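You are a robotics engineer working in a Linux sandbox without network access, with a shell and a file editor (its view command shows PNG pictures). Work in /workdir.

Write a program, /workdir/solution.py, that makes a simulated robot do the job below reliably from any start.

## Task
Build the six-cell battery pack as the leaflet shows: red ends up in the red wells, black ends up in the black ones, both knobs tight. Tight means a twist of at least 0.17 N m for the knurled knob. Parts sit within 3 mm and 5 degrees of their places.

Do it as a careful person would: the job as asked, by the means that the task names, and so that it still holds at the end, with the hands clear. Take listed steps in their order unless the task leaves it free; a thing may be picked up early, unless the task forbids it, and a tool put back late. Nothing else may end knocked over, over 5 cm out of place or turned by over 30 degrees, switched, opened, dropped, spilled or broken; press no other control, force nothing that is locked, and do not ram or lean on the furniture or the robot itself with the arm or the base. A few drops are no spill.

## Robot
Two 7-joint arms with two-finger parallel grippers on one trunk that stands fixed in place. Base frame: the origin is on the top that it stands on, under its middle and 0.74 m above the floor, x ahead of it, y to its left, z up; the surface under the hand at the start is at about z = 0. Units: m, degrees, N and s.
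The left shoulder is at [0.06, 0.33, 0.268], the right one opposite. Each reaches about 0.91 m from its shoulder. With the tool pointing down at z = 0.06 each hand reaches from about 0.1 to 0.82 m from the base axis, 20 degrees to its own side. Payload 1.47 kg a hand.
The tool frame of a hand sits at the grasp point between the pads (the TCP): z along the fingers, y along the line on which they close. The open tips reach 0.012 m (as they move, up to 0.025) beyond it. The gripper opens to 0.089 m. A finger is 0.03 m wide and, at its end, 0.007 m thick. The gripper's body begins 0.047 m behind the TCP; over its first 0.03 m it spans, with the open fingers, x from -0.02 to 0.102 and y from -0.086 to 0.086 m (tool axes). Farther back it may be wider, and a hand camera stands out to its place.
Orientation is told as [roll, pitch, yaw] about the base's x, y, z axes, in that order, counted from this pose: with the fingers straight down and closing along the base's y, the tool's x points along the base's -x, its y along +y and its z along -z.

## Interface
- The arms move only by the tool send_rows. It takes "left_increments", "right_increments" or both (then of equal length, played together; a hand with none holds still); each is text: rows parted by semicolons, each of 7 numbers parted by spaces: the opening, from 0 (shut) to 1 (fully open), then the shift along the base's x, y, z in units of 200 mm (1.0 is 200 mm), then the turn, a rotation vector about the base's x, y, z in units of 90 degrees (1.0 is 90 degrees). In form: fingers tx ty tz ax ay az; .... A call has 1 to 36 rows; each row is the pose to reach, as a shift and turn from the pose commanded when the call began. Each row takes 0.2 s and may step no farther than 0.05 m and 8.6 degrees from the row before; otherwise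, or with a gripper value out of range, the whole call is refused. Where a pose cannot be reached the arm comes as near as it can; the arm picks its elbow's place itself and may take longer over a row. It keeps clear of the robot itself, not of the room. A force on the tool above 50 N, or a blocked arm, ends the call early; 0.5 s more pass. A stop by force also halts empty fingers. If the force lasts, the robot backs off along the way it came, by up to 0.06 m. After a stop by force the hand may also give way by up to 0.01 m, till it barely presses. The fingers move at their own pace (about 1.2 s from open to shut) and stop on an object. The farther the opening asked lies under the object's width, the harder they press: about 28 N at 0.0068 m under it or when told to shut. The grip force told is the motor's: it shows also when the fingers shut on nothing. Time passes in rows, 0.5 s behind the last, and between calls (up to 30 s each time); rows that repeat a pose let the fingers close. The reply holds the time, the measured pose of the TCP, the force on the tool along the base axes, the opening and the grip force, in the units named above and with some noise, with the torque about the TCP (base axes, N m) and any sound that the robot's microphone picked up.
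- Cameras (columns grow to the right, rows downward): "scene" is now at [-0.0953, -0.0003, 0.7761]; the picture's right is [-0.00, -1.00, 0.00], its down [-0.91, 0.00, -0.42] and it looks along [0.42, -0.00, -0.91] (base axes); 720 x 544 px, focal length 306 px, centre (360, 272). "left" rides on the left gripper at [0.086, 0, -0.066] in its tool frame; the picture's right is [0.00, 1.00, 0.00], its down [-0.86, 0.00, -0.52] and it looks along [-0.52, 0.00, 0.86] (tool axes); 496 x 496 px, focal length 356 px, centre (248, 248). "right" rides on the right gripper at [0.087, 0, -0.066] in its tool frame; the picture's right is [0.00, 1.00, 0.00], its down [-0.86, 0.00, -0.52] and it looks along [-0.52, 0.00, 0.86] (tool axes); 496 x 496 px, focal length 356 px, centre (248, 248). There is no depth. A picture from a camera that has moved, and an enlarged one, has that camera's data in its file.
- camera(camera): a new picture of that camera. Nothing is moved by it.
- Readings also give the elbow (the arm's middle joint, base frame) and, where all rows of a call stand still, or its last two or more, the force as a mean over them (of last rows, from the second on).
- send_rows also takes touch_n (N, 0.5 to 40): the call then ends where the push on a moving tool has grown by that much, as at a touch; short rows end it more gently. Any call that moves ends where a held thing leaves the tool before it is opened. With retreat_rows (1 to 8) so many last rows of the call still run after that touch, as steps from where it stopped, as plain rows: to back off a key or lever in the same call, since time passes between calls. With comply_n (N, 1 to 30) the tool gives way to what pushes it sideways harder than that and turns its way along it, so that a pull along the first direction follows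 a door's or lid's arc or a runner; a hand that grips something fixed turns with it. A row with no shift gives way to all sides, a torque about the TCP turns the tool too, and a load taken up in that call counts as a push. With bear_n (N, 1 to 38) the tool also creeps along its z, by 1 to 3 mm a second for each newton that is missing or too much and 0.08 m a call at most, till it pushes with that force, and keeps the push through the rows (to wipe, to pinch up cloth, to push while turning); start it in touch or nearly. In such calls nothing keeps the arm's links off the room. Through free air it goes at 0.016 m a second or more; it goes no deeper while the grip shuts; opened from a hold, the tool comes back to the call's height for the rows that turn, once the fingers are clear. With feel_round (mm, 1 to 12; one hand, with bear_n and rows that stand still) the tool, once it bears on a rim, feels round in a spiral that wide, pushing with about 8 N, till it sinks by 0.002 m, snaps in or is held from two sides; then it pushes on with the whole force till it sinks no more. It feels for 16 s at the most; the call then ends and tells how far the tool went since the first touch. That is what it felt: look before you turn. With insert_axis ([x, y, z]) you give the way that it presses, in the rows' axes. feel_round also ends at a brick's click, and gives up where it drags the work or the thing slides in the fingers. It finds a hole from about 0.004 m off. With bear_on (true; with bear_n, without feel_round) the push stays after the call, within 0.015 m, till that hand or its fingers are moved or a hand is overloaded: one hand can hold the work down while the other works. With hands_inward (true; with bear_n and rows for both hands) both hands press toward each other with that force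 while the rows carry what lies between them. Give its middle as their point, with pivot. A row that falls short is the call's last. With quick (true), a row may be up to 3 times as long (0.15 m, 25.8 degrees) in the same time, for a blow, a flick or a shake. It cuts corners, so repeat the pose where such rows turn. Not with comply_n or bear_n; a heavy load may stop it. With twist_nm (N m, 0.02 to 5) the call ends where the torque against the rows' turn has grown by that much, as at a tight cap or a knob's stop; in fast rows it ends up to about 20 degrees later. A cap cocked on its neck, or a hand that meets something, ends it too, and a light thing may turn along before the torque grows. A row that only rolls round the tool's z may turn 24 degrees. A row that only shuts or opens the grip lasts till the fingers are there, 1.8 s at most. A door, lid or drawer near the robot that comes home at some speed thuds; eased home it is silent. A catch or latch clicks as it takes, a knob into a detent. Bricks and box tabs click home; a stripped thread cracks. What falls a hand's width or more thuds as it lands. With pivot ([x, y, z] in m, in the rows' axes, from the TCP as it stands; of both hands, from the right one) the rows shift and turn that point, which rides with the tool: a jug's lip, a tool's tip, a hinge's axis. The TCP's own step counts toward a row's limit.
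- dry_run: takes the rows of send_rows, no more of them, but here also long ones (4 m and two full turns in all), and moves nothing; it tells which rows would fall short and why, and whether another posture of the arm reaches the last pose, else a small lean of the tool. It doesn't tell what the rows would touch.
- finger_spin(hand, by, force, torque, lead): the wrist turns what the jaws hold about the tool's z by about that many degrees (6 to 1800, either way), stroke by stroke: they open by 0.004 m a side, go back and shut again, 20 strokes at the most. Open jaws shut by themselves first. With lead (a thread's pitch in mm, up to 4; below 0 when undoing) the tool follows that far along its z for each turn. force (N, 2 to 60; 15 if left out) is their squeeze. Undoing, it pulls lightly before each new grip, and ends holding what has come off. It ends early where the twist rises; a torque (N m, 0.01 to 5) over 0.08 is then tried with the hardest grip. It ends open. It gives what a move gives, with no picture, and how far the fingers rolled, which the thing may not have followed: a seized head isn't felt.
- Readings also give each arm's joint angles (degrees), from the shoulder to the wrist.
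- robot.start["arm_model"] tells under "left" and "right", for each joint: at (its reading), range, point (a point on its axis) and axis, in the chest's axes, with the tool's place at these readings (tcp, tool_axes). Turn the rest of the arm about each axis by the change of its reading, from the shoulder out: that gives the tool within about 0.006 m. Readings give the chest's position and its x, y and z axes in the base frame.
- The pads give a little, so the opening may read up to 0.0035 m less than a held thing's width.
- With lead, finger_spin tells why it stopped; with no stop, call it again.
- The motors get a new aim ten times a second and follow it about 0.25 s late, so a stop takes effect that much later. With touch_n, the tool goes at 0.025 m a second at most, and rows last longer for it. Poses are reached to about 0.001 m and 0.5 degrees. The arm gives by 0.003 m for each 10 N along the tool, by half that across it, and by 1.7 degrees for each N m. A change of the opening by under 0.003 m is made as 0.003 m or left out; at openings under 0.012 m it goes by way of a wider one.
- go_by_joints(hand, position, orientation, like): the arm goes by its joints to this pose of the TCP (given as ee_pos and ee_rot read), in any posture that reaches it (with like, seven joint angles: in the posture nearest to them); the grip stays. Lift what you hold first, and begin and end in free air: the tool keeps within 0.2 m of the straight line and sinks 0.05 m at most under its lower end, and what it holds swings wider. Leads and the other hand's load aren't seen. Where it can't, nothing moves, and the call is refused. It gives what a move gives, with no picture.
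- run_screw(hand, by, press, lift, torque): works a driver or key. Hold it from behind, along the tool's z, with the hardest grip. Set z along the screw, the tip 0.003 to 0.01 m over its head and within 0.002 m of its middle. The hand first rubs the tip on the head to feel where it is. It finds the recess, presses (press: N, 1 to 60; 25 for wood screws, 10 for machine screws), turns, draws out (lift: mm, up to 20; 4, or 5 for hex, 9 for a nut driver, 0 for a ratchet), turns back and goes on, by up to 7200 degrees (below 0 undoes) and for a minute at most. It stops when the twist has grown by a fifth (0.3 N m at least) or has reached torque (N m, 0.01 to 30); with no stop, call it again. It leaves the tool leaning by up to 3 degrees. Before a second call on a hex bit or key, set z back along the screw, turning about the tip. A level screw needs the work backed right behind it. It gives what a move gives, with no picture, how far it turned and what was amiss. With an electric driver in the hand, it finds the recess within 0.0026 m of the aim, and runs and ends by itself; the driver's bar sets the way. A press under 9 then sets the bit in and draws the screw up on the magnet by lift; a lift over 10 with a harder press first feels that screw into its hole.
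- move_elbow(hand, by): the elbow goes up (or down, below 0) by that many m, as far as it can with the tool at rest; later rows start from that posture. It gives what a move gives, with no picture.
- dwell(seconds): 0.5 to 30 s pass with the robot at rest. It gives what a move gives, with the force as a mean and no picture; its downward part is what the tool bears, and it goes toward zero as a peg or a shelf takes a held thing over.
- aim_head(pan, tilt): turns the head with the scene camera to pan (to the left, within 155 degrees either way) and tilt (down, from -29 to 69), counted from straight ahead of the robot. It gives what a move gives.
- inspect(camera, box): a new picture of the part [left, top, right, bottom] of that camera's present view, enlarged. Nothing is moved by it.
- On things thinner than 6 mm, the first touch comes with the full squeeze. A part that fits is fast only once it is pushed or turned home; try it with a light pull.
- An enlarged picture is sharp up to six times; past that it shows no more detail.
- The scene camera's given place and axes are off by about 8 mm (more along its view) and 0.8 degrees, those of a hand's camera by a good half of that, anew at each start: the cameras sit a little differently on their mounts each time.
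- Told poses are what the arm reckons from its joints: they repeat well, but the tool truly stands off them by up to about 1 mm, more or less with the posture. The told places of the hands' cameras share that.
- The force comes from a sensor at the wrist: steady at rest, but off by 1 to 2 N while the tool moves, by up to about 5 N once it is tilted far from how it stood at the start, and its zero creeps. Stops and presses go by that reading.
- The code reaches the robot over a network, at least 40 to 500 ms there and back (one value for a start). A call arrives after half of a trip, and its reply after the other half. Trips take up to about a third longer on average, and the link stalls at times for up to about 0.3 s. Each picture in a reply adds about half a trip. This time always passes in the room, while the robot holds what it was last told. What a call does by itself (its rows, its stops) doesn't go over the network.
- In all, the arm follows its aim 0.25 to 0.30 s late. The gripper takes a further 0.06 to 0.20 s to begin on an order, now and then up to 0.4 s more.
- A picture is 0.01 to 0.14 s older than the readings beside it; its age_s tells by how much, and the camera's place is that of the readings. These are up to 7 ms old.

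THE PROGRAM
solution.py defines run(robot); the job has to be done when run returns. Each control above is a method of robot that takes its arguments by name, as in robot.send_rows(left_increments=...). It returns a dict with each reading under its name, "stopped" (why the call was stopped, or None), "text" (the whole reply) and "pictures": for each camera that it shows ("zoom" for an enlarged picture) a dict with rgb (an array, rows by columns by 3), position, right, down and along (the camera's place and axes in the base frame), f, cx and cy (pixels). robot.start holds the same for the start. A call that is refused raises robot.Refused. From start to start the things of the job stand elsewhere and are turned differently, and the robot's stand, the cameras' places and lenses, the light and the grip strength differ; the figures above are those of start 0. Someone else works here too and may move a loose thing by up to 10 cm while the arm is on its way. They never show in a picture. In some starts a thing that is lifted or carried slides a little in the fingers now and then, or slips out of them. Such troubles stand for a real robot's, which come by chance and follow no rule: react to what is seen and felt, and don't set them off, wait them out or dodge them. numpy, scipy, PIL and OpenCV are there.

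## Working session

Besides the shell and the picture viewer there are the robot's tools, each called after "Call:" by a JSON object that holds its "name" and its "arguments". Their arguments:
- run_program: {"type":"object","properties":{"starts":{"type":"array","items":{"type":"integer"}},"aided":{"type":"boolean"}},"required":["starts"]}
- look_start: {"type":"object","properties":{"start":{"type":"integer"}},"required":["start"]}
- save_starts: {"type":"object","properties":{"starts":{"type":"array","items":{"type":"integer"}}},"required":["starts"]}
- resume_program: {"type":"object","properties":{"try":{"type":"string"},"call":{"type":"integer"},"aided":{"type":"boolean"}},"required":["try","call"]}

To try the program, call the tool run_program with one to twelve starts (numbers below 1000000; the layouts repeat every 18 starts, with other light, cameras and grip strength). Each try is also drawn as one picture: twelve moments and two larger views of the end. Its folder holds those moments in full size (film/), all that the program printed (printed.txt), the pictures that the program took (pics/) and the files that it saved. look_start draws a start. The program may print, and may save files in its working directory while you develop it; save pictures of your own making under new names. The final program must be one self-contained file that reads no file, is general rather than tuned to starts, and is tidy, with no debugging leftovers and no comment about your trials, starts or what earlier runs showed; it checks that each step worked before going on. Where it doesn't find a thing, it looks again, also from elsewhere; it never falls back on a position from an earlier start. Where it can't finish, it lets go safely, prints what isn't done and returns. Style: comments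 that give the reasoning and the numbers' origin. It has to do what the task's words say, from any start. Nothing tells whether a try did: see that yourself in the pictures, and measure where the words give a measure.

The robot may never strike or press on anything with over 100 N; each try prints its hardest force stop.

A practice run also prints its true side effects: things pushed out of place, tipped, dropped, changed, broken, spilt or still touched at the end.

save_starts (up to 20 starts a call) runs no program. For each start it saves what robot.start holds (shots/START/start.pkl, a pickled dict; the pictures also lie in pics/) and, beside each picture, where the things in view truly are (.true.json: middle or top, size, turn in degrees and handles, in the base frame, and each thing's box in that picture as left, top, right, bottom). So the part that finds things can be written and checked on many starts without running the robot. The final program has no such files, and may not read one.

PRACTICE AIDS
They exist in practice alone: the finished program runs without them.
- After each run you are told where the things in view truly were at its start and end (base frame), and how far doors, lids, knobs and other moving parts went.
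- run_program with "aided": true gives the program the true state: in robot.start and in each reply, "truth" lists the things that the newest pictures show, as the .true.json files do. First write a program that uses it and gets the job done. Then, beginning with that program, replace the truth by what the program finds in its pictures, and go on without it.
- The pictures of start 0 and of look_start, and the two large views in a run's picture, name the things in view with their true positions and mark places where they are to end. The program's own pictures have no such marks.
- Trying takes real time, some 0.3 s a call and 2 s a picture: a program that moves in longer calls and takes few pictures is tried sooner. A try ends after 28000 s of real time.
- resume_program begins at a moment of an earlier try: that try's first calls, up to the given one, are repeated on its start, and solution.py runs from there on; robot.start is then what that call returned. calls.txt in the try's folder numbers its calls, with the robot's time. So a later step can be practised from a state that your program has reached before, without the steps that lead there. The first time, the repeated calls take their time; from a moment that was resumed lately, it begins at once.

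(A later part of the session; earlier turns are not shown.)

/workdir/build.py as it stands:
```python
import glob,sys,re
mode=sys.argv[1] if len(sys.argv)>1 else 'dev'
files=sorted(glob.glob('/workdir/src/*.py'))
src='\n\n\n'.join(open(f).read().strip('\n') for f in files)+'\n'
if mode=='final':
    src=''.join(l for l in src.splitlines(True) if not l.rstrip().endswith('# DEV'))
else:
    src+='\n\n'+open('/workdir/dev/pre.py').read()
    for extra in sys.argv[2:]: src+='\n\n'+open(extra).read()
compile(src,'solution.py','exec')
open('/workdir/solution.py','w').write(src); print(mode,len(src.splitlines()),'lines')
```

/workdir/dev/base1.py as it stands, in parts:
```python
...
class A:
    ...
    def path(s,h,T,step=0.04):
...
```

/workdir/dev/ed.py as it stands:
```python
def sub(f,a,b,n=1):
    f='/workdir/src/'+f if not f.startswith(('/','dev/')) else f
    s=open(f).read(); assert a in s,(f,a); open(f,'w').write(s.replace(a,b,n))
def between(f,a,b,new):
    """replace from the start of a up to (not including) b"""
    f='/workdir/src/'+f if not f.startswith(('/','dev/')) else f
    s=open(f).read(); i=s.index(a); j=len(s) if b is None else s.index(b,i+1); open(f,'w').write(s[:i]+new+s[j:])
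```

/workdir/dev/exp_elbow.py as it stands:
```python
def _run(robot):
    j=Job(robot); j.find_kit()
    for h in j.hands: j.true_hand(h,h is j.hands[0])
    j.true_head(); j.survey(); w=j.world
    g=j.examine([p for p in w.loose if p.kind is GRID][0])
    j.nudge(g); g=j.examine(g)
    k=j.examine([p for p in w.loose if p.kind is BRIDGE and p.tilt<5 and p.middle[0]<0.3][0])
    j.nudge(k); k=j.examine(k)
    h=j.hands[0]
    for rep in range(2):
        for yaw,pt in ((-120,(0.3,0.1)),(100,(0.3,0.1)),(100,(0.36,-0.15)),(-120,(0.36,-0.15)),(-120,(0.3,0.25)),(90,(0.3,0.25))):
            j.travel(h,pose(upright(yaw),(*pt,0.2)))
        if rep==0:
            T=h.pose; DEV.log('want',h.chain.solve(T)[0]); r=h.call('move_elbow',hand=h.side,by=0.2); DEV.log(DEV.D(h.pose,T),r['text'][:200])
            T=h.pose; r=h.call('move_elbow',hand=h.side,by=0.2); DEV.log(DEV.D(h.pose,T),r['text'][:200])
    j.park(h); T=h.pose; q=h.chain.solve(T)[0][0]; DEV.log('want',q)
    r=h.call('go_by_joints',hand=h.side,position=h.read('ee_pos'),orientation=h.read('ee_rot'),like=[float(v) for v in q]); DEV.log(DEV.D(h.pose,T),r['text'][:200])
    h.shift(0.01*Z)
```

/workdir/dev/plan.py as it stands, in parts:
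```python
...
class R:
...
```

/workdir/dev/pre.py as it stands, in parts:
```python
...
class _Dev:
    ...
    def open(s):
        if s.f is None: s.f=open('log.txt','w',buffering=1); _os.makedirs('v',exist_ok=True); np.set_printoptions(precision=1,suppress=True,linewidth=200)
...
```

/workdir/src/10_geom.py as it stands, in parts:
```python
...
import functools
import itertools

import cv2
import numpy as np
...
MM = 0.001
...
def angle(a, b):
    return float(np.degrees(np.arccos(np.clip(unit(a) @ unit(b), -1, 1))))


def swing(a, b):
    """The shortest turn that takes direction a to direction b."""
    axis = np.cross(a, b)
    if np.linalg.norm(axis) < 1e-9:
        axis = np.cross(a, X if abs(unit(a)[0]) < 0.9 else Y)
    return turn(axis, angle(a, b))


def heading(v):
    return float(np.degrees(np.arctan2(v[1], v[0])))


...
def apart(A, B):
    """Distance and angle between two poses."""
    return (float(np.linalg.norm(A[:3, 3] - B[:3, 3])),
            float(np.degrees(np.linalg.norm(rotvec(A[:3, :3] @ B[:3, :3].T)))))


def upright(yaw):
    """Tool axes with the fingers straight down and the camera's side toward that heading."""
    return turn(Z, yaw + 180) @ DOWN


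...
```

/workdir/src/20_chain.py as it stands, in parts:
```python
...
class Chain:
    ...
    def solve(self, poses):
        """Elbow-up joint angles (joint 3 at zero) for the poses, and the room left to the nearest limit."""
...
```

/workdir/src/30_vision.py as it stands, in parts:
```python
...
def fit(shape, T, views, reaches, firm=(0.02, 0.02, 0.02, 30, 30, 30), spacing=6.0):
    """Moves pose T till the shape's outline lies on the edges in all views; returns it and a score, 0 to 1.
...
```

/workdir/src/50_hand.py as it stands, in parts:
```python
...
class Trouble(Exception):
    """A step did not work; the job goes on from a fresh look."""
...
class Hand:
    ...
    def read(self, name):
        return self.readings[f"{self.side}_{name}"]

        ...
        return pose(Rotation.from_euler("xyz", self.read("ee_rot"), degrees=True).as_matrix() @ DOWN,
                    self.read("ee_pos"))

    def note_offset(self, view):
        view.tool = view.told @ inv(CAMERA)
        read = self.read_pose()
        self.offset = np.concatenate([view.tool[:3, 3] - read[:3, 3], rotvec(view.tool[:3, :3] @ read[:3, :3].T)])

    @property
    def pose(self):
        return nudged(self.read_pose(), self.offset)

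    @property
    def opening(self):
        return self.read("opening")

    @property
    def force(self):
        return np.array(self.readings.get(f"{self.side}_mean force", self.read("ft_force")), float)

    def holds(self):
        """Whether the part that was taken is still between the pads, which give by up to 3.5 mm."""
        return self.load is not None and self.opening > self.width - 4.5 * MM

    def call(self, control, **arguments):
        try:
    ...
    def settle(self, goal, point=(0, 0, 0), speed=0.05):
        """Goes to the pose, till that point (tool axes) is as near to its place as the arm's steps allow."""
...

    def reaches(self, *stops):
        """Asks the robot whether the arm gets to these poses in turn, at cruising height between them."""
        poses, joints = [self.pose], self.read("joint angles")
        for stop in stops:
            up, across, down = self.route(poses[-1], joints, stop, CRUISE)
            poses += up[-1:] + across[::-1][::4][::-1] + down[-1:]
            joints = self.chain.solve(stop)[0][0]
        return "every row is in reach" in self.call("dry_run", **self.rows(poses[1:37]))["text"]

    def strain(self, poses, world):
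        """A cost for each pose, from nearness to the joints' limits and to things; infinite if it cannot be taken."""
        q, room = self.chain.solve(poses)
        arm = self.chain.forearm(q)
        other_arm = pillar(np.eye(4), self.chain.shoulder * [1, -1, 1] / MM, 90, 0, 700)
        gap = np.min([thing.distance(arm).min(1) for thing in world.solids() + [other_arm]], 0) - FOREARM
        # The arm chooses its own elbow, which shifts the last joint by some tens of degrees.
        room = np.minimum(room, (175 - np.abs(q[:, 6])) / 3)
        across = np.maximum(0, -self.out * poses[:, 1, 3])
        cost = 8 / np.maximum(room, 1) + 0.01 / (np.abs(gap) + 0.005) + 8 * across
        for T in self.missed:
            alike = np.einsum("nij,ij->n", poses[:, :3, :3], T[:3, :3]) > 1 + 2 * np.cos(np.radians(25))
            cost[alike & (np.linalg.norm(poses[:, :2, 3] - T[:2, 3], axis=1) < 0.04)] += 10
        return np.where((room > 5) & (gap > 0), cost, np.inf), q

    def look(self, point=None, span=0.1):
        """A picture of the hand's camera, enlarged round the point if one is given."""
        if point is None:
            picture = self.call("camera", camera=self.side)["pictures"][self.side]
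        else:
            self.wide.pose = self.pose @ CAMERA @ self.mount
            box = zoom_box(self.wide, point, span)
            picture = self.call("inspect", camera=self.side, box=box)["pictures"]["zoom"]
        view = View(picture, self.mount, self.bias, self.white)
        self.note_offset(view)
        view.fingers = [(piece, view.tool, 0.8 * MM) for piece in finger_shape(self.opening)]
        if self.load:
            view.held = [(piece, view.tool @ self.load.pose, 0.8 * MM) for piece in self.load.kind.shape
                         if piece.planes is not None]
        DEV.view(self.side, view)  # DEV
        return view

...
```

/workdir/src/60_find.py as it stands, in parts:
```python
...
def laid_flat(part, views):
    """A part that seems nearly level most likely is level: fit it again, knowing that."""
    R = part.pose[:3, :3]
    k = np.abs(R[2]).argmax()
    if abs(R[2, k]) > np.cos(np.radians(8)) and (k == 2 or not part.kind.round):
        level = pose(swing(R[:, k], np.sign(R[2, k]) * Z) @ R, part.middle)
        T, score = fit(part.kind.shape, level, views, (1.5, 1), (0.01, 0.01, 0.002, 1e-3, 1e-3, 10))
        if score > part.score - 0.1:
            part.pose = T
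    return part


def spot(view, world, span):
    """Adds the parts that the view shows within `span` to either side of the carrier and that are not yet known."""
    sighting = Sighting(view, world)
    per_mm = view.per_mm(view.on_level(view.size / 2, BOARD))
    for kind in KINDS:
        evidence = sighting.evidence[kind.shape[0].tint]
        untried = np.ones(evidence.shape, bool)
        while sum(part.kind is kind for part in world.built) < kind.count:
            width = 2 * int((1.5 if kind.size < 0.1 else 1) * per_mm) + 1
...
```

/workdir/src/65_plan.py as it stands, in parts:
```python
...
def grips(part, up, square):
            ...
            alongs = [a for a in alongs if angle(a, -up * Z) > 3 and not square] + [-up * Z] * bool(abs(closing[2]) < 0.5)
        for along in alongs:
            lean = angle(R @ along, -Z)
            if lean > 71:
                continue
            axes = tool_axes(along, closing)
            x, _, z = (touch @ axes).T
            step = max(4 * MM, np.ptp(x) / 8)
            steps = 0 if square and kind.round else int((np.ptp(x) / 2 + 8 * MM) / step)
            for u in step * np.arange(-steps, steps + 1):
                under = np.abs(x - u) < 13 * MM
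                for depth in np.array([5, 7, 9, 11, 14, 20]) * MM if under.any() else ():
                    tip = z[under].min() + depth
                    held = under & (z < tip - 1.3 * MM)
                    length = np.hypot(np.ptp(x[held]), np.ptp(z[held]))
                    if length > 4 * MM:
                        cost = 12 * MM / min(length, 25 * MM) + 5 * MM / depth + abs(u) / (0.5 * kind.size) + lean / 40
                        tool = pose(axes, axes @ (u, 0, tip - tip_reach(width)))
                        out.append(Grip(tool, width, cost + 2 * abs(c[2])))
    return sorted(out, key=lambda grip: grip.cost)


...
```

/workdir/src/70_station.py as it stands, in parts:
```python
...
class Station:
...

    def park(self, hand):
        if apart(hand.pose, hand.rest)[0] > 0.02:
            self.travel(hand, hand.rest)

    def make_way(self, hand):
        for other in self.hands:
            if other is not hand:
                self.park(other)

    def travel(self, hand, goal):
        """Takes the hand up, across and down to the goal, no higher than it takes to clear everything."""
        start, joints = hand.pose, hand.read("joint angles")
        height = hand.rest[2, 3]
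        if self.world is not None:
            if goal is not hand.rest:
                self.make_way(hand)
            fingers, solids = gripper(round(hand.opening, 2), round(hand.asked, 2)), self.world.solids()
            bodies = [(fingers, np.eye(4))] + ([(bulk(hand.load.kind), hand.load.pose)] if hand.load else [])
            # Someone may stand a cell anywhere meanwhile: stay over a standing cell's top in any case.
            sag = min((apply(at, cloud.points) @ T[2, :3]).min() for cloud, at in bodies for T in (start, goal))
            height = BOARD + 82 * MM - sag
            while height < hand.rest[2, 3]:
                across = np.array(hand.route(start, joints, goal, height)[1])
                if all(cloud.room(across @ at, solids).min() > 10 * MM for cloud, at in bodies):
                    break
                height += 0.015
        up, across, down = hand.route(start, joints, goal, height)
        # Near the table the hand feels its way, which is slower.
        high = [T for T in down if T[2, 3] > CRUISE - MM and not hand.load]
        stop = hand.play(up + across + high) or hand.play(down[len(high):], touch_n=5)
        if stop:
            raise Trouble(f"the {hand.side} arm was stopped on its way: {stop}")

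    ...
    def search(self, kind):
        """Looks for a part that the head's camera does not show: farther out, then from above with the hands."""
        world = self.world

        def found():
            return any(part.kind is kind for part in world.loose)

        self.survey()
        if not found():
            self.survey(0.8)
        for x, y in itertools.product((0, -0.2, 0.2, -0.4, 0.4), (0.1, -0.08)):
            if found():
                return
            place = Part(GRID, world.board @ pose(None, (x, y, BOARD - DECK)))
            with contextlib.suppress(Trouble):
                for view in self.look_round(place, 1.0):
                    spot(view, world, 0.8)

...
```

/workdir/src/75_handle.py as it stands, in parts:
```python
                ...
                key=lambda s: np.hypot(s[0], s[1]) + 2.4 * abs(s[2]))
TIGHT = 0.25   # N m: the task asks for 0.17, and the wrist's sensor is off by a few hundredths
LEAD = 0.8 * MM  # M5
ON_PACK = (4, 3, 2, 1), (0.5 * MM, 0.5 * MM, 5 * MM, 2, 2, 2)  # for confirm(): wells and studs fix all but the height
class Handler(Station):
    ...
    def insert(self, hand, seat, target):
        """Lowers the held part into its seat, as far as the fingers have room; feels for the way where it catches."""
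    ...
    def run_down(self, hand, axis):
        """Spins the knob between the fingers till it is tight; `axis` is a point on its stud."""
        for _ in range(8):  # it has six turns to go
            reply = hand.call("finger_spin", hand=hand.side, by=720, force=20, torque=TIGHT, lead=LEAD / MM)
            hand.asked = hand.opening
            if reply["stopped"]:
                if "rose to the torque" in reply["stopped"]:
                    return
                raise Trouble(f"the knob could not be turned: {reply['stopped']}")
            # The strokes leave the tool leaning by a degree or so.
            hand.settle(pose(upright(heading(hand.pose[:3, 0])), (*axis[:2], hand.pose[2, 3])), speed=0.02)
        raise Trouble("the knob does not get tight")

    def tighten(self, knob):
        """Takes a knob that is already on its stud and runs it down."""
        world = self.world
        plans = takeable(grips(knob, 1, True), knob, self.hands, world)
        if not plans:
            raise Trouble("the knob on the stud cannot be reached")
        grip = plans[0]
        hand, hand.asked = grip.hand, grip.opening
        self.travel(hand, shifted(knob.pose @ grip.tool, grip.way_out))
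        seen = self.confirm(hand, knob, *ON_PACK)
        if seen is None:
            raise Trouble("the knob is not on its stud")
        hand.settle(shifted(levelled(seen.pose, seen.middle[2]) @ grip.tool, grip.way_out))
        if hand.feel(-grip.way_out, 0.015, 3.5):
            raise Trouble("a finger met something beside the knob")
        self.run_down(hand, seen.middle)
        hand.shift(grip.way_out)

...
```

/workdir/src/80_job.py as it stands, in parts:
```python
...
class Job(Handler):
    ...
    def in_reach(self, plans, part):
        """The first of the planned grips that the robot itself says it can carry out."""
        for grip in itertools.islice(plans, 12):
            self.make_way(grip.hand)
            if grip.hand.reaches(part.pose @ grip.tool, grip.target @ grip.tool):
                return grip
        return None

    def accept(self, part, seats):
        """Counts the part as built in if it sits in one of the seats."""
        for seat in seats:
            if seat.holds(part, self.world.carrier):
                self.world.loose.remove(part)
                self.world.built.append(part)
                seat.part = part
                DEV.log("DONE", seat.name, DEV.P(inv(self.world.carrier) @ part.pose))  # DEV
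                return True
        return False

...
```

```bash
cd /workdir && awk '$1>=73' runs/015_start7/log.txt | cut -c1-300
```

```text
  75.0     .29 r send_rows x3  (281.2 -730.3 299.8|y-44.5 t179.6) op 88.9 g 0 F [0.3 0.  0.1] M [0. 5. 0.] q [-20  -6 -39 111  -4  74 -13] e0.56 
  75.0     .30 view right
  75.0 mount right [  2.3   5.  -10.2] [-0.6  0.4  0.2] (270.5 -30.0 38.8|y-89.9 t0.3) 0.9163987138263665
  75.0     .31 view scene
  75.0     .32 view scene
  75.0     .33 view scene
  75.0 head (267.9 -34.2 29.4|y-89.3 t0.3) 0.8963093145869947
  75.0     .34 view scene
  75.0 hole 0.98
  75.0     .35 view scene
  75.0 hole 1.00
  75.0     .36 view scene
  75.0 survey co(251.4 -180.6 22.8|y-89.9 t0.0) gr(380.6 -182.1 18.2|y95.3 t0.0) ce(355.1 211.3 47.2|y-0.9 t180.0) ce(355.2 151.1 47.0|y1.9 t180.0) ce(377.3 -9.2 46.9|y3.1 t0.0) ce(285.1 115.9 47.4|y-0.3 t180.0) ce(255.9 182.0 47.0|y1.1 t0.0) br(165.5 -160.6 9.7|y173.4 t53.9) br(394.1 -304.3 17.7|y1
  87.1     .37 r send_rows x20  (365.4 -208.7 159.4|y60.2 t179.9) op 88.9 g 0 F [ 0.2 -0.2  0.1] M [ 3.  4. -1.] q [ 25 -23  -3 151  -1  52 -37] e0.56 
  87.1     .38 view right
  92.3     .39 r send_rows x19  (407.2 -229.4 159.6|y-59.8 t179.8) op 88.9 g 0 F [ 0.2 -0.1  0.1] M [1. 5. 0.] q [  4 -16  12 145   4  51  72] e0.56 
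  92.3     .40 view right
  92.3 examined grid (380.6 -181.8 19.1|y95.4 t0.0) 0.93 was (380.6 -182.1 18.2|y95.3 t0.0)
  99.2     .41 r send_rows x24  (367.7 -187.0 121.9|y90.2 t139.6) op 0.0 g 20 F [ 0.3 -0.3 -0.1] M [4. 6. 3.] q [  38  -18  -34  158   48   43 -122] e0.56 
 102.6     .42 r send_rows x4 {'touch_n': 5} (367.9 -187.5 64.5|y89.7 t140.1) op 0.0 g 20 F [ 0.2 -0.3  0. ] M [3. 3. 1.] q [  43   -4  -36  157   65   42 -139] e0.56 
 103.9     .43 r send_rows x2  (367.7 -186.3 65.6|y89.7 t140.1) op 0.0 g 20 F [ 0.2 -0.3 -0.2] M [5. 4. 2.] q [  43   -4  -36  157   65   42 -139] e0.56 
 108.0     .44 r send_rows x16 {'touch_n': 3} (367.9 -186.1 50.3|y89.7 t140.1) op 0.0 g 20 F [ 0.2 -0.2 -0.2] M [3. 4. 1.] q [  43    0  -36  156   70   43 -144] e0.56 
 111.7     .45 r send_rows x14 {'touch_n': 4} (342.7 -186.3 50.9|y89.7 t140.1) op 0.0 g 20 F [ 0.5 -0.4  0.2] M [1. 5. 1.] q [  43   -5  -35  161   69   40 -143] e0.56 
 111.7 nudged [-25.   0.   0.] [ 0.5 -0.4  0.2]
 113.4     .46 r send_rows x4  (342.4 -186.5 70.5|y89.7 t140.1) op 0.0 g 20 F [ 0.  -0.1 -0.3] M [ 3.  2. -1.] q [  42  -11  -34  162   62   39 -136] e0.56 
 117.1     .47 r send_rows x13  (377.3 -208.0 160.0|y119.8 t179.4) op 88.9 g 0 F [ 0.   0.1 -0.1] M [-1.  0. -1.] q [ 26 -21  -4 149  -2  51 -97] e0.56 
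 117.1     .48 view right
 122.3     .49 r send_rows x19  (413.8 -182.2 159.1|y0.1 t179.5) op 88.9 g 0 F [ 0.4 -0.1 -0.1] M [ 2.  7. -1.] q [ 11 -12  11 141   4  50  20] e0.56 
 122.3     .50 view right
 122.3 examined grid (359.4 -183.1 18.8|y95.8 t0.0) 0.99 was (360.6 -181.8 19.1|y95.4 t0.0)
 125.6     .51 r send_rows x7  (292.9 -297.2 160.0|y-0.3 t179.7) op 88.9 g 0 F [0.2 0.1 0. ] M [-2.  3. -1.] q [  6 -47   2 166   1  61   8] e0.51 
 125.6     .52 view right
 129.8     .53 r send_rows x14  (240.1 -203.7 220.7|y90.5 t179.6) op 88.9 g 0 F [ 0.5 -0.1  0. ] M [ 3.  7. -1.] q [ 40 -55  -3 160  -3  75 -52] e0.48 
 129.8     .54 view right
 129.8 examined bridge (239.6 -296.7 18.1|y141.4 t0.0) 0.93 was (239.8 -297.6 17.6|y141.3 t0.0)
 133.2     .55 r send_rows x7  (271.3 -300.2 121.0|y90.0 t140.1) op 0.0 g 20 F [ 0.2 -0.1  0. ] M [1. 4. 1.] q [ 26 -56 -64 170 -12  59 -99] e0.45 
 136.5     .56 r send_rows x4 {'touch_n': 5} (272.6 -300.2 63.8|y90.3 t140.2) op 0.0 g 20 F [ 0.4 -0.1 -0.1] M [2. 6. 3.] q [  35  -46  -78  172  -15   44 -107] e0.48 
 140.5     .57 r send_rows x16 {'touch_n': 3} (273.1 -300.6 50.4|y90.3 t140.2) op 0.0 g 20 F [ 0.1 -0.3  0.1] M [1. 3. 0.] q [  39  -43  -83  172  -15   41 -109] e0.49 stopped in row 16 (right hand): TOUCH
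 142.2     .58 r send_rows x4  (272.5 -300.0 70.1|y90.4 t140.2) op 0.0 g 20 F [ 0.2 -0.2  0. ] M [1. 4. 1.] q [  33  -47  -76  172  -15   46 -106] e0.48 
 145.8     .59 r send_rows x13  (247.2 -309.1 221.2|y119.8 t179.7) op 88.9 g 0 F [ 0.1  0.  -0.2] M [ 0.  2. -1.] q [ 33 -67 -19 162 -17  85 -93] e0.43 
 145.8     .60 view right
 151.1     .61 r send_rows x19  (293.4 -296.9 159.8|y-0.0 t179.7) op 88.9 g 0 F [ 0.1  0.1 -0.2] M [-1.  3.  0.] q [  3 -47   5 166   5  61   4] e0.51 
 151.1     .62 view right
 151.1 CRASH Traceback (most recent call last):
  File "solution.py", line 2119, in run
    try: _run(robot)
         ~~~~^^^^^^^
  File "solution.py", line 2133, in _run
    j.nudge(k); k=j.examine(k)
                  ~~~~~~~~~^^^
  File "solution.py", line 1634, in examine
    raise Trouble(f"the {part.kind.name} is not where it was seen")
<run_path>.Trouble: the bridge is not where it was seen
 151.1 END cpu 8 real 150
```

```bash
cd /workdir && python3 - <<'E'
s=open('dev/exp_elbow.py').read()
i=s.index("    for h in j.hands: j.true"); k=s.index("    h=j.hands[0]\n")
open('dev/exp_elbow.py','w').write(s[:i]+s[k:])
E
python3 build.py dev dev/exp_elbow.py
```

```text
dev 2137 lines
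```

Call:
{"name": "run_program", "arguments": {"starts": [7], "aided": true}}

```text
start 7: the program ran to its end; ended at 109 s after 30 calls; force stops 0; side effects: none; picture: runs/016_start7/film.png
truly, at the start (base frame, m): round cell middle [0.256, 0.181, 0.047], turned 35.0 degrees; round cell middle [0.189, 0.315, 0.01], turned 0.0 degrees; round cell middle [0.285, 0.115, 0.047], turned 10.0 degrees; round cell middle [0.355, 0.21, 0.047], turned 60.0 degrees; round cell middle [0.355, 0.15, 0.047], turned 110.0 degrees; round cell middle [0.377, -0.01, 0.047], turned 138.0 degrees; cell grid middle [0.38, -0.182, 0.019], turned -85.0 degrees; contact bridge middle [0.165, -0.16, 0.011], turned -6.0 degrees; contact bridge middle [0.239, -0.297, 0.018], turned -39.0 degrees; contact bridge middle [0.393, -0.304, 0.018], turned -19.0 degrees; pack cover middle [0.25, -0.18, 0.025], turned -90.0 degrees; knurled knob middle [0.14, 0.232, 0.007], turned -110.0 degrees; knurled knob middle [0.247, 0.102, 0.019], turned 6.0 degrees; pack leaflet middle [0.553, 0.006, 0.133], turned -93.0 degrees; pack kit board middle [0.3, -0.03, 0.017], turned -90.0 degrees; cell carrier middle [0.27, -0.023, 0.063], turned -90.0 degrees
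truly, at the end (base frame, m): round cell middle [0.256, 0.181, 0.047], turned 35.0 degrees; round cell middle [0.189, 0.315, 0.01], turned 0.0 degrees; round cell middle [0.285, 0.115, 0.047], turned 10.0 degrees; round cell middle [0.355, 0.21, 0.047], turned 60.0 degrees; round cell middle [0.355, 0.15, 0.047], turned 110.0 degrees; round cell middle [0.377, -0.01, 0.047], turned 138.0 degrees; cell grid middle [0.38, -0.182, 0.019], turned -85.0 degrees; contact bridge middle [0.165, -0.16, 0.011], turned -6.0 degrees; contact bridge middle [0.239, -0.297, 0.018], turned -39.0 degrees; contact bridge middle [0.393, -0.304, 0.018], turned -19.0 degrees; pack cover middle [0.25, -0.18, 0.025], turned -90.0 degrees; knurled knob middle [0.14, 0.232, 0.007], turned -110.0 degrees; knurled knob middle [0.247, 0.102, 0.019], turned 6.0 degrees; ball bearing middle [0.245, -0.66, 0.023], turned -90.0 degrees; brass spacer middle [0.34, -0.66, 0.024], turned -90.0 degrees; motor jig middle [0.28, -0.8, 0.043], turned -90.0 degrees
```

```bash
cd /workdir && cat runs/016_start7/log.txt | cut -c1-330 | sed 's/op .* q \[/q [/'
```

```text
   5.6     .1 l send_rows x24  (298.2 579.2 310.2|y-16.2 t179.8) q [  0 -34 -36 128 -19  82 -44] e0.54 
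   8.6     .2 l send_rows x10  (280.7 729.9 300.4|y44.7 t179.8) q [-10  -7 -48 110  -5  75 -12] e0.56 
  14.9     .3 r send_rows x27  (317.8 -583.0 300.4|y16.4 t180.0) q [ 15 -36 -45 126 -25  82 -37] e0.53 
  17.9     .4 r send_rows x10  (280.2 -730.5 300.6|y-44.9 t179.7) q [  8 -12 -64 110 -11  75  -8] e0.56 
  17.9     .5 view scene
  17.9     .6 view scene
  17.9 kit (267.5 -34.1 30.6|y-89.3 t0.6) (266.8 -34.1 31.4|y-89.4 t0.4) 0.9824561403508771
  25.1     .7 l send_rows x25  (299.6 99.5 200.5|y-120.0 t179.6) q [ 52 -26  -8 146  -4  59 -73] e0.55 
  30.8     .8 l send_rows x24  (299.9 99.5 200.7|y45.0 t179.8) q [ 22 -27  20 145  10  60  80] e0.55 
  33.5     .9 l send_rows x9  (300.1 100.4 199.0|y100.2 t180.0) q [ 13 -29  28 146  15  61 131] e0.55 
  36.4     .10 l send_rows x10  (360.1 -149.5 200.1|y100.1 t179.9) q [ 24  25  41  96 -17  66 169] e0.52 
  42.1     .11 l send_rows x24  (360.2 -149.2 200.5|y-65.1 t179.8) q [  6  39  69  94 -37  74  16] e0.48 
  44.9     .12 l send_rows x9  (359.4 -150.4 200.7|y-119.7 t179.9) q [  3  47  77  93 -46  79 -33] e0.46 
  48.8     .13 l send_rows x15  (300.3 250.2 199.5|y-120.3 t179.8) q [-91  78 130 153 -49  96 -52] e0.36 
  54.6     .14 l send_rows x25  (300.8 249.7 199.3|y49.3 t179.7) q [-127   51  150  157  -24   71   90] e0.49 
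  56.9     .15 l send_rows x7  (299.7 249.3 200.2|y89.8 t179.5) q [-134   48  157  158  -19   70  126] e0.50 
  56.9 want [[ 19.1 -44.7   0.  158.4  -0.6  66.1 109.1]]
  58.2     .16 l move_elbow x1 {'hand': 'left', 'by': 0.2} (299.8 249.3 200.2|y89.7 t179.5) q [-140   47  162  158  -15   68  122] e0.50  left hand out of reach, approached as far as the arm can: row 1
  58.2 d[0.1 0.  0. ] r[ 0.   0.1 -0.1] time: 58.2
left_ee_pos: [0.2998, 0.2486, 0.2005]
left_ee_rot: [0.2, 0.4, -90.4]
left_ft_force: [0.1, -0.1, 0.1]
left_moment: [0.02, 0.02, 0.01]
left_opening: 0.0889
left_grasp_force: 0.0
left_joint an
  59.5     .17 l move_elbow x1 {'hand': 'left', 'by': 0.2} (299.8 249.4 200.2|y89.7 t179.5) q [-149   45  170  158   -8   67  116] e0.51  left hand out of reach, approached as far as the arm can: row 1
  59.5 d[0.  0.1 0. ] r[-0.  -0.1 -0. ] time: 59.5
left_ee_pos: [0.2998, 0.2487, 0.2005]
left_ee_rot: [0.3, 0.4, -90.4]
left_ft_force: [0.6, -0.2, 0.0]
left_moment: [0.04, 0.1, 0.0]
left_opening: 0.0889
left_grasp_force: 0.0
left_joint angl
  65.2     .18 l send_rows x24  (299.8 130.6 200.5|y-78.7 t179.3) q [-83  47 131 147 -36  72  -7] e0.49 
  67.5     .19 l send_rows x7  (300.0 99.5 200.4|y-119.6 t179.6) q [-69  49 124 142 -40  75 -40] e0.48 
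  73.2     .20 l send_rows x24  (299.7 100.0 200.0|y44.6 t179.4) q [-102   29  149  145  -17   62  103] e0.54 
  75.8     .21 l send_rows x9  (299.6 99.8 200.2|y100.2 t179.7) q [-109   28  155  146  -13   60  155] e0.55 
  78.8     .22 l send_rows x10  (359.6 -150.6 199.4|y100.2 t179.5) q [-93 -24 146  95  14  66 149] e0.52 
  84.5     .23 l send_rows x24  (360.1 -150.0 200.2|y-64.9 t179.6) q [-95 -23 148  95  13  66 -16] e0.52 
  87.2     .24 l send_rows x9  (359.7 -150.5 200.2|y-119.8 t179.9) q [-95 -23 148  96  13  66 -70] e0.52 
  91.1     .25 l send_rows x15  (299.4 250.8 199.8|y-119.7 t179.9) q [-119   55  144  156  -30   75  -73] e0.47 
  96.8     .26 l send_rows x24  (301.1 249.5 200.4|y48.0 t179.9) q [-134   48  156  157  -19   70   84] e0.50 
  99.1     .27 l send_rows x7  (300.1 250.8 201.1|y90.1 t179.9) q [-134   49  156  157  -19   70  127] e0.50 
 103.6     .28 l send_rows x18  (280.5 729.6 299.7|y45.2 t179.9) q [-134   63  115  105  -56  104   27] e0.42 
 103.6 want [-61.1  -4.5   0.  110.1   0.1  74.3 -16. ]
 107.2     .29 l go_by_joints x1 {'hand': 'left', 'position': [0.2805, 0.7289, 0.3], 'orientation': [0.1, 0.0, -134.9], 'like': [-61.12998554103711, -4.455673972864426, 0.0, 110.08844531402924, 0.13961677563831743, 74.34700106578404, -15.994130293579417]} (280.6 729.5 300.1|y45.0 t179.8) op 88.9 g 0 F [ 0.3 -0.4 -0.2] M [6. 4. 0
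 107.2 d[ 0.1 -0.1  0.4] r[ 0.2  0.1 -0.2] time: 107.2
left_ee_pos: [0.2806, 0.7288, 0.3004]
left_ee_rot: [-0.1, 0.1, -135.1]
left_ft_force: [0.3, -0.4, -0.2]
left_moment: [0.06, 0.04, 0.0]
left_opening: 0.0889
left_grasp_force: 0.2
left_joint
 108.7     .30 l send_rows x3  (280.9 729.5 309.3|y45.0 t179.8) q [-61  -5   0 109   0  76 -16] e0.56 
 108.7 END cpu 1 real 95
```

```bash
cd /workdir && cat > /tmp/e2.py <<'E'
import sys; sys.path.insert(0,'/workdir/dev')
from ed import *
sub('10_geom.py','import itertools\n','import itertools\nimport re\n')
sub('10_geom.py','''def upright(yaw):''','''def alike(poses, others):
    """For each pose, how many of the others lie within 40 mm of it (seen from above) and 20 degrees."""
    others = np.reshape(others, (-1, 4, 4))
    aligned = np.einsum("nij,kij->nk", poses[:, :3, :3], others[:, :3, :3]) > 1 + 2 * np.cos(np.radians(20))
    return (aligned & (np.linalg.norm(poses[:, None, :2, 3] - others[:, :2, 3], axis=2) < 0.04)).sum(1)


def upright(yaw):''')
between('50_hand.py','''        cost = 8 / np.maximum(room, 1)''','''    def look(''','''        misses = alike(poses, self.missed)
        cost = 8 / np.maximum(room, 1) + 0.01 / (np.abs(gap) + 0.005) + 8 * across + 10 * misses
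        return np.where((room > 5) & (gap > 0) & (misses < 2), cost, np.inf), q

''')
sub('50_hand.py','''    def reaches(self, *stops):''','''    @property
    def askew(self):
        """How far the upper arm has rolled from the elbow-up posture; it does so bit by bit as the wrist winds."""
        return abs(self.read("joint angles")[2])

    def straighten(self):
        self.call("go_by_joints", hand=self.side, position=self.read("ee_pos"), orientation=self.read("ee_rot"),
                  like=self.chain.solve(self.pose)[0][0].tolist())

    def reaches(self, *stops):''')
between('70_station.py','''    def park(self, hand):''','''    def travel(''','''    def park(self, hand):
        if apart(hand.pose, hand.rest)[0] > 0.02:
            self.travel(hand, hand.rest)
        if hand.askew > 15 and not hand.load:
            hand.straighten()

    def make_way(self, hand):
        """Parks the other hand, and this one too if its arm has to be straightened."""
        for other in self.hands:
            if other is not hand or hand.askew > 50 and not hand.load:
                self.park(other)

''')
sub('70_station.py','''        start, joints = hand.pose, hand.read("joint angles")
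        height = hand.rest[2, 3]
        if self.world is not None:
            if goal is not hand.rest:
                self.make_way(hand)
''','''        if goal is not hand.rest:
            self.make_way(hand)
        start, joints = hand.pose, hand.read("joint angles")
        height = hand.rest[2, 3]
        if self.world is not None:
''')
between('80_job.py','''        for grip in itertools.islice(plans, 12):''','''    def accept(''','''        known = {hand: len(hand.missed) for hand in self.hands}
        for grip in plans:
            hand, stops = grip.hand, np.array([part.pose @ grip.tool, grip.target @ grip.tool])
            if not alike(stops, hand.missed[known[hand]:]).any():
                self.make_way(hand)
                if hand.reaches(*stops):
                    return grip
                hand.missed.append(stops[1] if hand.reaches(stops[0]) else stops[0])
        return None

''')
sub('80_job.py','''                seat.part = part
''','''                seat.part = part
                for hand in self.hands:
                    hand.missed.clear()
''')
sub('65_plan.py','''            steps = 0 if square and kind.round else int((np.ptp(x) / 2 + 8 * MM) / step)
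''','''            # Held far from its middle, a part would turn in the fingers when it meets the pack.
            steps = int(min(np.ptp(x) / 2 + 8 * MM, (0 if kind.round else 30 * MM) if square else 1) / step)
''')
sub('65_plan.py','abs(u) / (0.5 * kind.size) + lean / 40','abs(u) / (25 * MM) + lean / 40')
between('60_find.py','''    if abs(R[2, k]) > np.cos(np.radians(8))''','''def spot(''','''    lean = angle(R[:, k], np.sign(R[2, k]) * Z)
    if lean < 15 and (k == 2 or not part.kind.round):
        level = pose(swing(R[:, k], np.sign(R[2, k]) * Z) @ R, part.middle)
        T, score = fit(part.kind.shape, level, views, (1.5, 1), (0.01, 0.01, 0.002, 1e-3, 1e-3, 10))
        if score > part.score - (15 - lean) / 120:
            part.pose, part.score = T, max(score, part.score)
    return part


''')
between('75_handle.py','''        for _ in range(8):  # it has six turns to go''','''    def tighten(''','''        slips = []
        for _ in range(10):  # it has six turns to go
            stop = hand.call("finger_spin", hand=hand.side, by=720, force=20, torque=TIGHT, lead=LEAD / MM)["stopped"]
            hand.asked = hand.opening
            if stop:
                # Weak fingers slip round the knob before TIGHT is reached; the reply tells at what twist.
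                slips += [float(twist) for twist in re.findall(r"about (\\d+\\.\\d+) N m", stop)]
                if "rose to the torque" in stop or len(slips) > 1 and max(slips) >= TIGHT_ENOUGH:
                    return
                if not 0 < len(slips) < 3:
                    raise Trouble(f"the knob could not be turned: {stop}")
            # The strokes leave the tool leaning by a degree or so.
            hand.settle(pose(upright(heading(hand.pose[:3, 0])), (*axis[:2], hand.pose[2, 3])), speed=0.02)
        raise Trouble("the knob does not get tight")

''')
sub('75_handle.py','''TIGHT = 0.25   # N m: the task asks for 0.17, and the wrist's sensor is off by a few hundredths
''','''TIGHT, TIGHT_ENOUGH = 0.25, 0.2  # N m: the task asks for 0.17, and the wrist's sensor is off by a few hundredths
''')
E
python3 /tmp/e2.py && python3 build.py dev && export OMP_NUM_THREADS=1 && time python3 dev/plan.py 008_start7 008_start10 008_start12 008_start3 008_start4 008_start11
```

```text
dev 2153 lines
008_start7
   grid (380.1 -181.7 19.4|y95.4 t0.0) STAGE NONE 1.1s
   bridge (165.2 -159.3 10.8|y174.2 t55.4) STAGE l c11.2 w47 gap6 lean+0/+0 yaw174 -> (350 -129 t11) lean+43/+0 yaw60 0.9s
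008_start10
   bridge (256.1 -16.4 17.9|y132.5 t5.9) direct l c4.4 w22 gap6 lean+0/+5 yaw-137 -> (320 20 t0) lean+0/+0 yaw0 0.2s
   bridge (212.6 -212.7 11.4|y-7.9 t90.0) STAGE l c12.6 w47 gap6 lean-9/+0 yaw177 -> (400 -59 t24) lean+56/+0 yaw60 0.6s
   knob (223.3 229.7 13.6|y-90.1 t46.8) STAGE r c10.4 w24 gap6 lean+0/+0 yaw0 -> (340 -159 t11) lean-34/+0 yaw60 2.2s
008_start12
   cell (193.8 106.6 10.1|y-93.4 t90.2) STAGE l c10.0 w21 gap6 lean+40/+0 yaw-3 -> (259 249 t0) lean-50/+0 yaw33 1.2s
   bridge (264.0 -355.9 11.5|y-86.9 t90.0) STAGE r c8.9 w47 gap6 lean-29/+0 yaw-83 -> (398 -131 t24) lean+35/+0 yaw60 1.0s
008_start3
   cell (137.3 232.4 11.0|y-94.0 t90.3) STAGE r c8.5 w21 gap6 lean-10/+0 yaw-4 -> (309 -240 t89) lean-10/+0 yaw10 4.2s
   bridge (178.7 -25.8 15.3|y-97.9 t30.1) STAGE r c6.7 w22 gap6 lean+0/+8 yaw172 -> (349 -79 t11) lean+17/+0 yaw89 2.3s
008_start4
   bridge (334.4 -302.0 11.4|y-99.4 t55.0) STAGE r c6.9 w47 gap6 lean-29/+0 yaw-99 -> (399 -80 t11) lean+12/+0 yaw0 1.8s
008_start11
real	0m44.738s
user	0m44.390s
sys	0m0.284s
```

```bash
cd /workdir && python3 - <<'E'
import sys; sys.path.insert(0,'/workdir/dev')
from ed import *
sub('70_station.py','''            hand.straighten()
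''','''            with contextlib.suppress(Trouble):
                hand.straighten()
''')
E
python3 build.py dev
```

```text
dev 2154 lines
```

Call:
{"name": "run_program", "arguments": {"starts": [36,43,21,22,29,30], "aided": true}}

```text
start 36: the program ran to its end; ended at 2028 s after 703 calls; force stops 0; side effects: none; picture: runs/017_start36/film.png
truly, at the start (base frame, m): round cell middle [0.143, 0.077, 0.01], turned -93.0 degrees; round cell middle [0.138, 0.167, 0.011], turned -92.0 degrees; round cell middle [0.285, 0.165, 0.047], turned 10.0 degrees; round cell middle [0.355, 0.26, 0.047], turned 60.0 degrees; round cell middle [0.355, 0.2, 0.047], turned 110.0 degrees; round cell middle [0.379, 0.112, 0.047], turned -93.0 degrees; cell grid middle [0.371, 0.0, 0.019], turned -86.0 degrees; contact bridge middle [0.267, -0.296, 0.016], turned 17.0 degrees; contact bridge middle [0.177, -0.078, 0.016], turned -52.0 degrees; contact bridge middle [0.385, -0.252, 0.018], turned -160.0 degrees; pack cover middle [0.25, -0.13, 0.025], turned -90.0 degrees; knurled knob middle [0.255, 0.29, 0.019], turned 110.0 degrees; knurled knob middle [0.397, 0.282, 0.019], turned -172.0 degrees; pack leaflet middle [0.552, 0.001, 0.133], turned -92.0 degrees; cell carrier middle [0.27, 0.027, 0.063], turned -90.0 degrees; pack kit board middle [0.3, 0.02, 0.017], turned -90.0 degrees
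truly, at the end (base frame, m): round cell middle [0.257, -0.006, 0.051], turned 180.0 degrees; round cell middle [0.282, 0.045, 0.051], turned 89.0 degrees; round cell middle [0.257, 0.02, 0.051], turned 144.0 degrees; round cell middle [0.257, 0.045, 0.051], turned -113.0 degrees; cell grid middle [0.27, 0.019, 0.083], turned -90.0 degrees; pack cover middle [0.27, 0.019, 0.104], turned -90.0 degrees; knurled knob middle [0.27, 0.068, 0.115], turned -136.0 degrees; knurled knob middle [0.269, -0.028, 0.115], turned -18.0 degrees; motor jig middle [0.28, -0.75, 0.043], turned -90.0 degrees; ball bearing middle [0.245, -0.61, 0.023], turned -90.0 degrees; blue plug middle [0.362, 0.698, 0.008], turned -180.0 degrees; brass spacer middle [0.34, -0.61, 0.024], turned -90.0 degrees; axle collar middle [0.245, -0.895, 0.022], turned -90.0 degrees; stator parts board middle [0.3, -0.56, 0.017], turned -90.0 degrees; green plug middle [0.202, 0.89, 0.006], turned -180.0 degrees; wound stator middle [0.331, -0.531, 0.025], turned -55.0 degrees

start 43: the program ran to its end; ended at 915 s after 379 calls; force stops 0; side effects: none; picture: runs/017_start43/film.png
truly, at the start (base frame, m): round cell middle [0.256, 0.181, 0.047], turned 35.0 degrees; round cell middle [0.189, 0.315, 0.01], turned 0.0 degrees; round cell middle [0.285, 0.115, 0.047], turned 10.0 degrees; round cell middle [0.355, 0.21, 0.047], turned 60.0 degrees; round cell middle [0.355, 0.15, 0.047], turned 110.0 degrees; round cell middle [0.377, -0.01, 0.047], turned 138.0 degrees; cell grid middle [0.38, -0.182, 0.019], turned -85.0 degrees; contact bridge middle [0.165, -0.16, 0.011], turned -6.0 degrees; contact bridge middle [0.239, -0.297, 0.018], turned -39.0 degrees; contact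 bridge middle [0.393, -0.304, 0.018], turned -19.0 degrees; pack cover middle [0.25, -0.18, 0.025], turned -90.0 degrees; knurled knob middle [0.14, 0.232, 0.007], turned -110.0 degrees; knurled knob middle [0.247, 0.102, 0.019], turned 6.0 degrees; cell carrier middle [0.27, -0.024, 0.063], turned -90.0 degrees; pack kit board middle [0.3, -0.03, 0.017], turned -90.0 degrees; pack leaflet middle [0.553, 0.005, 0.133], turned -93.0 degrees
truly, at the end (base frame, m): round cell middle [0.282, -0.031, 0.051], turned 83.0 degrees; round cell middle [0.189, 0.315, 0.01], turned 0.0 degrees; round cell middle [0.257, -0.03, 0.051], turned 75.0 degrees; round cell middle [0.258, -0.055, 0.051], turned 35.0 degrees; round cell middle [0.282, -0.005, 0.051], turned 150.0 degrees; round cell middle [0.257, -0.005, 0.051], turned 168.0 degrees; cell grid middle [0.38, -0.182, 0.019], turned -85.0 degrees; contact bridge middle [0.165, -0.16, 0.011], turned -6.0 degrees; contact bridge middle [0.239, -0.297, 0.018], turned -39.0 degrees; contact bridge middle [0.393, -0.304, 0.018], turned -19.0 degrees; pack cover middle [0.25, -0.18, 0.025], turned -90.0 degrees; knurled knob middle [0.14, 0.232, 0.007], turned -110.0 degrees; knurled knob middle [0.247, 0.102, 0.019], turned 6.0 degrees; ball bearing middle [0.245, -0.66, 0.023], turned -90.0 degrees; brass spacer middle [0.34, -0.66, 0.024], turned -90.0 degrees; motor jig middle [0.28, -0.8, 0.043], turned -90.0 degrees

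start 21: the program ran to its end; ended at 1944 s after 660 calls; force stops 0; side effects: none; picture: runs/017_start21/film.png
truly, at the start (base frame, m): round cell middle [0.399, 0.311, 0.047], turned -8.0 degrees; round cell middle [0.137, 0.233, 0.01], turned -94.0 degrees; round cell middle [0.285, 0.165, 0.047], turned 10.0 degrees; round cell middle [0.355, 0.26, 0.047], turned 60.0 degrees; round cell middle [0.355, 0.2, 0.047], turned 110.0 degrees; round cell middle [0.356, -0.035, 0.047], turned 13.0 degrees; cell grid middle [0.355, -0.13, 0.019], turned -90.0 degrees; contact bridge middle [0.19, -0.219, 0.018], turned -123.0 degrees; contact bridge middle [0.166, -0.114, 0.006], turned 1.0 degrees; contact bridge middle [0.179, -0.026, 0.016], turned 82.0 degrees; pack cover middle [0.25, -0.13, 0.025], turned -90.0 degrees; knurled knob middle [0.29, 0.119, 0.019], turned -122.0 degrees; knurled knob middle [0.212, 0.023, 0.019], turned 149.0 degrees; pack leaflet middle [0.538, 0.064, 0.133], turned -91.0 degrees; cell carrier middle [0.27, 0.027, 0.063], turned -90.0 degrees; pack kit board middle [0.3, 0.02, 0.017], turned -90.0 degrees
truly, at the end (base frame, m): round cell middle [0.258, 0.045, 0.051], turned -38.0 degrees; round cell middle [0.258, -0.005, 0.051], turned -164.0 degrees; round cell middle [0.283, 0.045, 0.051], turned 37.0 degrees; round cell middle [0.282, -0.005, 0.051], turned 42.0 degrees; round cell middle [0.258, 0.02, 0.051], turned 95.0 degrees; round cell middle [0.283, 0.02, 0.051], turned 43.0 degrees; cell grid middle [0.27, 0.02, 0.083], turned -90.0 degrees; contact bridge middle [0.27, -0.005, 0.092], turned 90.0 degrees; pack cover middle [0.269, 0.019, 0.104], turned -90.0 degrees; knurled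 knob middle [0.27, 0.068, 0.115], turned -140.0 degrees; knurled knob middle [0.27, -0.028, 0.115], turned 174.0 degrees; motor jig middle [0.28, -0.75, 0.043], turned -90.0 degrees; ball bearing middle [0.245, -0.61, 0.023], turned -90.0 degrees; blue plug middle [0.362, 0.698, 0.008], turned -180.0 degrees; brass spacer middle [0.34, -0.61, 0.024], turned -90.0 degrees; axle collar middle [0.245, -0.895, 0.022], turned -90.0 degrees

start 22: the program ran to its end; ended at 1907 s after 734 calls; force stops 0; side effects: none; picture: runs/017_start22/film.png
truly, at the start (base frame, m): round cell middle [0.195, 0.33, 0.01], turned 90.0 degrees; round cell middle [0.302, 0.326, 0.047], turned 30.0 degrees; round cell middle [0.335, 0.165, 0.047], turned 10.0 degrees; round cell middle [0.405, 0.26, 0.047], turned 60.0 degrees; round cell middle [0.405, 0.2, 0.047], turned 110.0 degrees; round cell middle [0.427, 0.105, 0.047], turned 84.0 degrees; cell grid middle [0.405, -0.13, 0.019], turned -90.0 degrees; contact bridge middle [0.277, -0.227, 0.018], turned 6.0 degrees; contact bridge middle [0.236, -0.006, 0.018], turned -87.0 degrees; contact bridge middle [0.334, -0.302, 0.011], turned -100.0 degrees; pack cover middle [0.3, -0.13, 0.025], turned -90.0 degrees; knurled knob middle [0.266, 0.156, 0.019], turned -98.0 degrees; knurled knob middle [0.336, 0.125, 0.019], turned 80.0 degrees; cell carrier middle [0.32, 0.027, 0.063], turned -90.0 degrees; pack leaflet middle [0.611, -0.001, 0.133], turned -89.0 degrees; pack kit board middle [0.35, 0.02, 0.017], turned -90.0 degrees
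truly, at the end (base frame, m): round cell middle [0.305, -0.004, 0.052], turned -11.0 degrees; round cell middle [0.306, 0.045, 0.052], turned 10.0 degrees; round cell middle [0.331, 0.045, 0.053], turned -141.0 degrees; round cell middle [0.33, -0.005, 0.053], turned -105.0 degrees; round cell middle [0.305, 0.021, 0.052], turned -32.0 degrees; round cell middle [0.33, 0.02, 0.053], turned 60.0 degrees; cell grid middle [0.316, 0.02, 0.084], turned -91.0 degrees; contact bridge middle [0.315, 0.044, 0.094], turned -91.0 degrees; contact bridge middle [0.315, 0.021, 0.094], turned -91.0 degrees; pack cover middle [0.315, 0.021, 0.107], turned -91.0 degrees; knurled knob middle [0.315, 0.068, 0.116], turned 127.0 degrees; knurled knob middle [0.4, -0.08, 0.019], turned -56.0 degrees; motor jig middle [0.33, -0.75, 0.043], turned -90.0 degrees; ball bearing middle [0.295, -0.61, 0.023], turned -90.0 degrees; brass spacer middle [0.39, -0.61, 0.024], turned -90.0 degrees; axle collar middle [0.295, -0.895, 0.022], turned -90.0 degrees

start 29: the program ran to its end; ended at 1680 s after 626 calls; force stops 0; side effects: none; picture: runs/017_start29/film.png
truly, at the start (base frame, m): round cell middle [0.206, 0.372, 0.011], turned 38.0 degrees; round cell middle [0.242, 0.032, 0.047], turned 111.0 degrees; round cell middle [0.335, 0.165, 0.047], turned 10.0 degrees; round cell middle [0.405, 0.26, 0.047], turned 60.0 degrees; round cell middle [0.405, 0.2, 0.047], turned 110.0 degrees; round cell middle [0.421, 0.036, 0.047], turned 79.0 degrees; cell grid middle [0.42, -0.157, 0.019], turned 93.0 degrees; contact bridge middle [0.225, -0.14, 0.016], turned -113.0 degrees; contact bridge middle [0.33, -0.229, 0.018], turned 16.0 degrees; contact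 bridge middle [0.378, -0.282, 0.018], turned 4.0 degrees; pack cover middle [0.3, -0.13, 0.025], turned -90.0 degrees; knurled knob middle [0.316, 0.116, 0.019], turned -103.0 degrees; knurled knob middle [0.222, 0.242, 0.013], turned 111.0 degrees; cell carrier middle [0.32, 0.027, 0.063], turned -90.0 degrees; pack kit board middle [0.35, 0.02, 0.017], turned -90.0 degrees; pack leaflet middle [0.608, 0.009, 0.133], turned -88.0 degrees
truly, at the end (base frame, m): round cell middle [0.333, 0.045, 0.051], turned 15.0 degrees; round cell middle [0.307, 0.02, 0.051], turned 46.0 degrees; round cell middle [0.307, -0.005, 0.051], turned 77.0 degrees; round cell middle [0.307, 0.045, 0.051], turned 6.0 degrees; cell grid middle [0.32, 0.02, 0.083], turned 90.0 degrees; pack cover middle [0.32, 0.02, 0.104], turned -90.0 degrees; knurled knob middle [0.319, 0.068, 0.115], turned -54.0 degrees; knurled knob middle [0.32, -0.028, 0.115], turned -14.0 degrees; motor jig middle [0.33, -0.75, 0.043], turned -90.0 degrees; ball bearing middle [0.295, -0.61, 0.023], turned -90.0 degrees; brass spacer middle [0.39, -0.61, 0.024], turned -90.0 degrees; blue plug middle [0.412, 0.698, 0.008], turned 180.0 degrees; stator parts board middle [0.35, -0.56, 0.017], turned -90.0 degrees; ball bearing middle [0.295, -0.505, 0.023], turned -90.0 degrees; wound stator middle [0.381, -0.531, 0.025], turned -55.0 degrees; rotor parts board middle [0.35, -0.94, 0.017], turned -90.0 degrees

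start 30: the program ran to its end; ended at 1373 s after 526 calls; force stops 0; side effects: none; picture: runs/017_start30/film.png
truly, at the start (base frame, m): round cell middle [0.241, 0.025, 0.047], turned -102.0 degrees; round cell middle [0.194, 0.107, 0.01], turned -93.0 degrees; round cell middle [0.335, 0.115, 0.047], turned 10.0 degrees; round cell middle [0.405, 0.21, 0.047], turned 60.0 degrees; round cell middle [0.405, 0.15, 0.047], turned 110.0 degrees; round cell middle [0.439, -0.204, 0.047], turned 27.0 degrees; cell grid middle [0.414, -0.017, 0.019], turned 96.0 degrees; contact bridge middle [0.265, -0.355, 0.011], turned 96.0 degrees; contact bridge middle [0.385, -0.321, 0.018], turned 118.0 degrees; contact bridge middle [0.419, -0.261, 0.018], turned -8.0 degrees; pack cover middle [0.3, -0.18, 0.025], turned -90.0 degrees; knurled knob middle [0.279, 0.091, 0.019], turned -115.0 degrees; knurled knob middle [0.265, 0.187, 0.019], turned -74.0 degrees; pack leaflet middle [0.598, 0.044, 0.133], turned -87.0 degrees; cell carrier middle [0.32, -0.023, 0.063], turned -90.0 degrees; pack kit board middle [0.35, -0.03, 0.017], turned -90.0 degrees
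truly, at the end (base frame, m): round cell middle [0.307, -0.055, 0.051], turned -71.0 degrees; round cell middle [0.332, -0.005, 0.051], turned -122.0 degrees; round cell middle [0.307, -0.029, 0.051], turned -80.0 degrees; round cell middle [0.332, -0.055, 0.051], turned -13.0 degrees; round cell middle [0.307, -0.005, 0.051], turned 49.0 degrees; cell grid middle [0.32, -0.03, 0.083], turned -90.0 degrees; pack cover middle [0.32, -0.03, 0.104], turned -90.0 degrees; knurled knob middle [0.32, -0.078, 0.115], turned 31.0 degrees; knurled knob middle [0.32, 0.018, 0.115], turned -49.0 degrees; ball bearing middle [0.295, -0.66, 0.023], turned -90.0 degrees; motor jig middle [0.33, -0.8, 0.043], turned -90.0 degrees; brass spacer middle [0.39, -0.66, 0.024], turned -90.0 degrees; stator parts board middle [0.35, -0.61, 0.017], turned -90.0 degrees; ball bearing middle [0.295, -0.555, 0.023], turned -90.0 degrees; blue plug middle [0.412, 0.648, 0.008], turned -180.0 degrees; wound stator middle [0.381, -0.581, 0.025], turned -55.0 degrees
```

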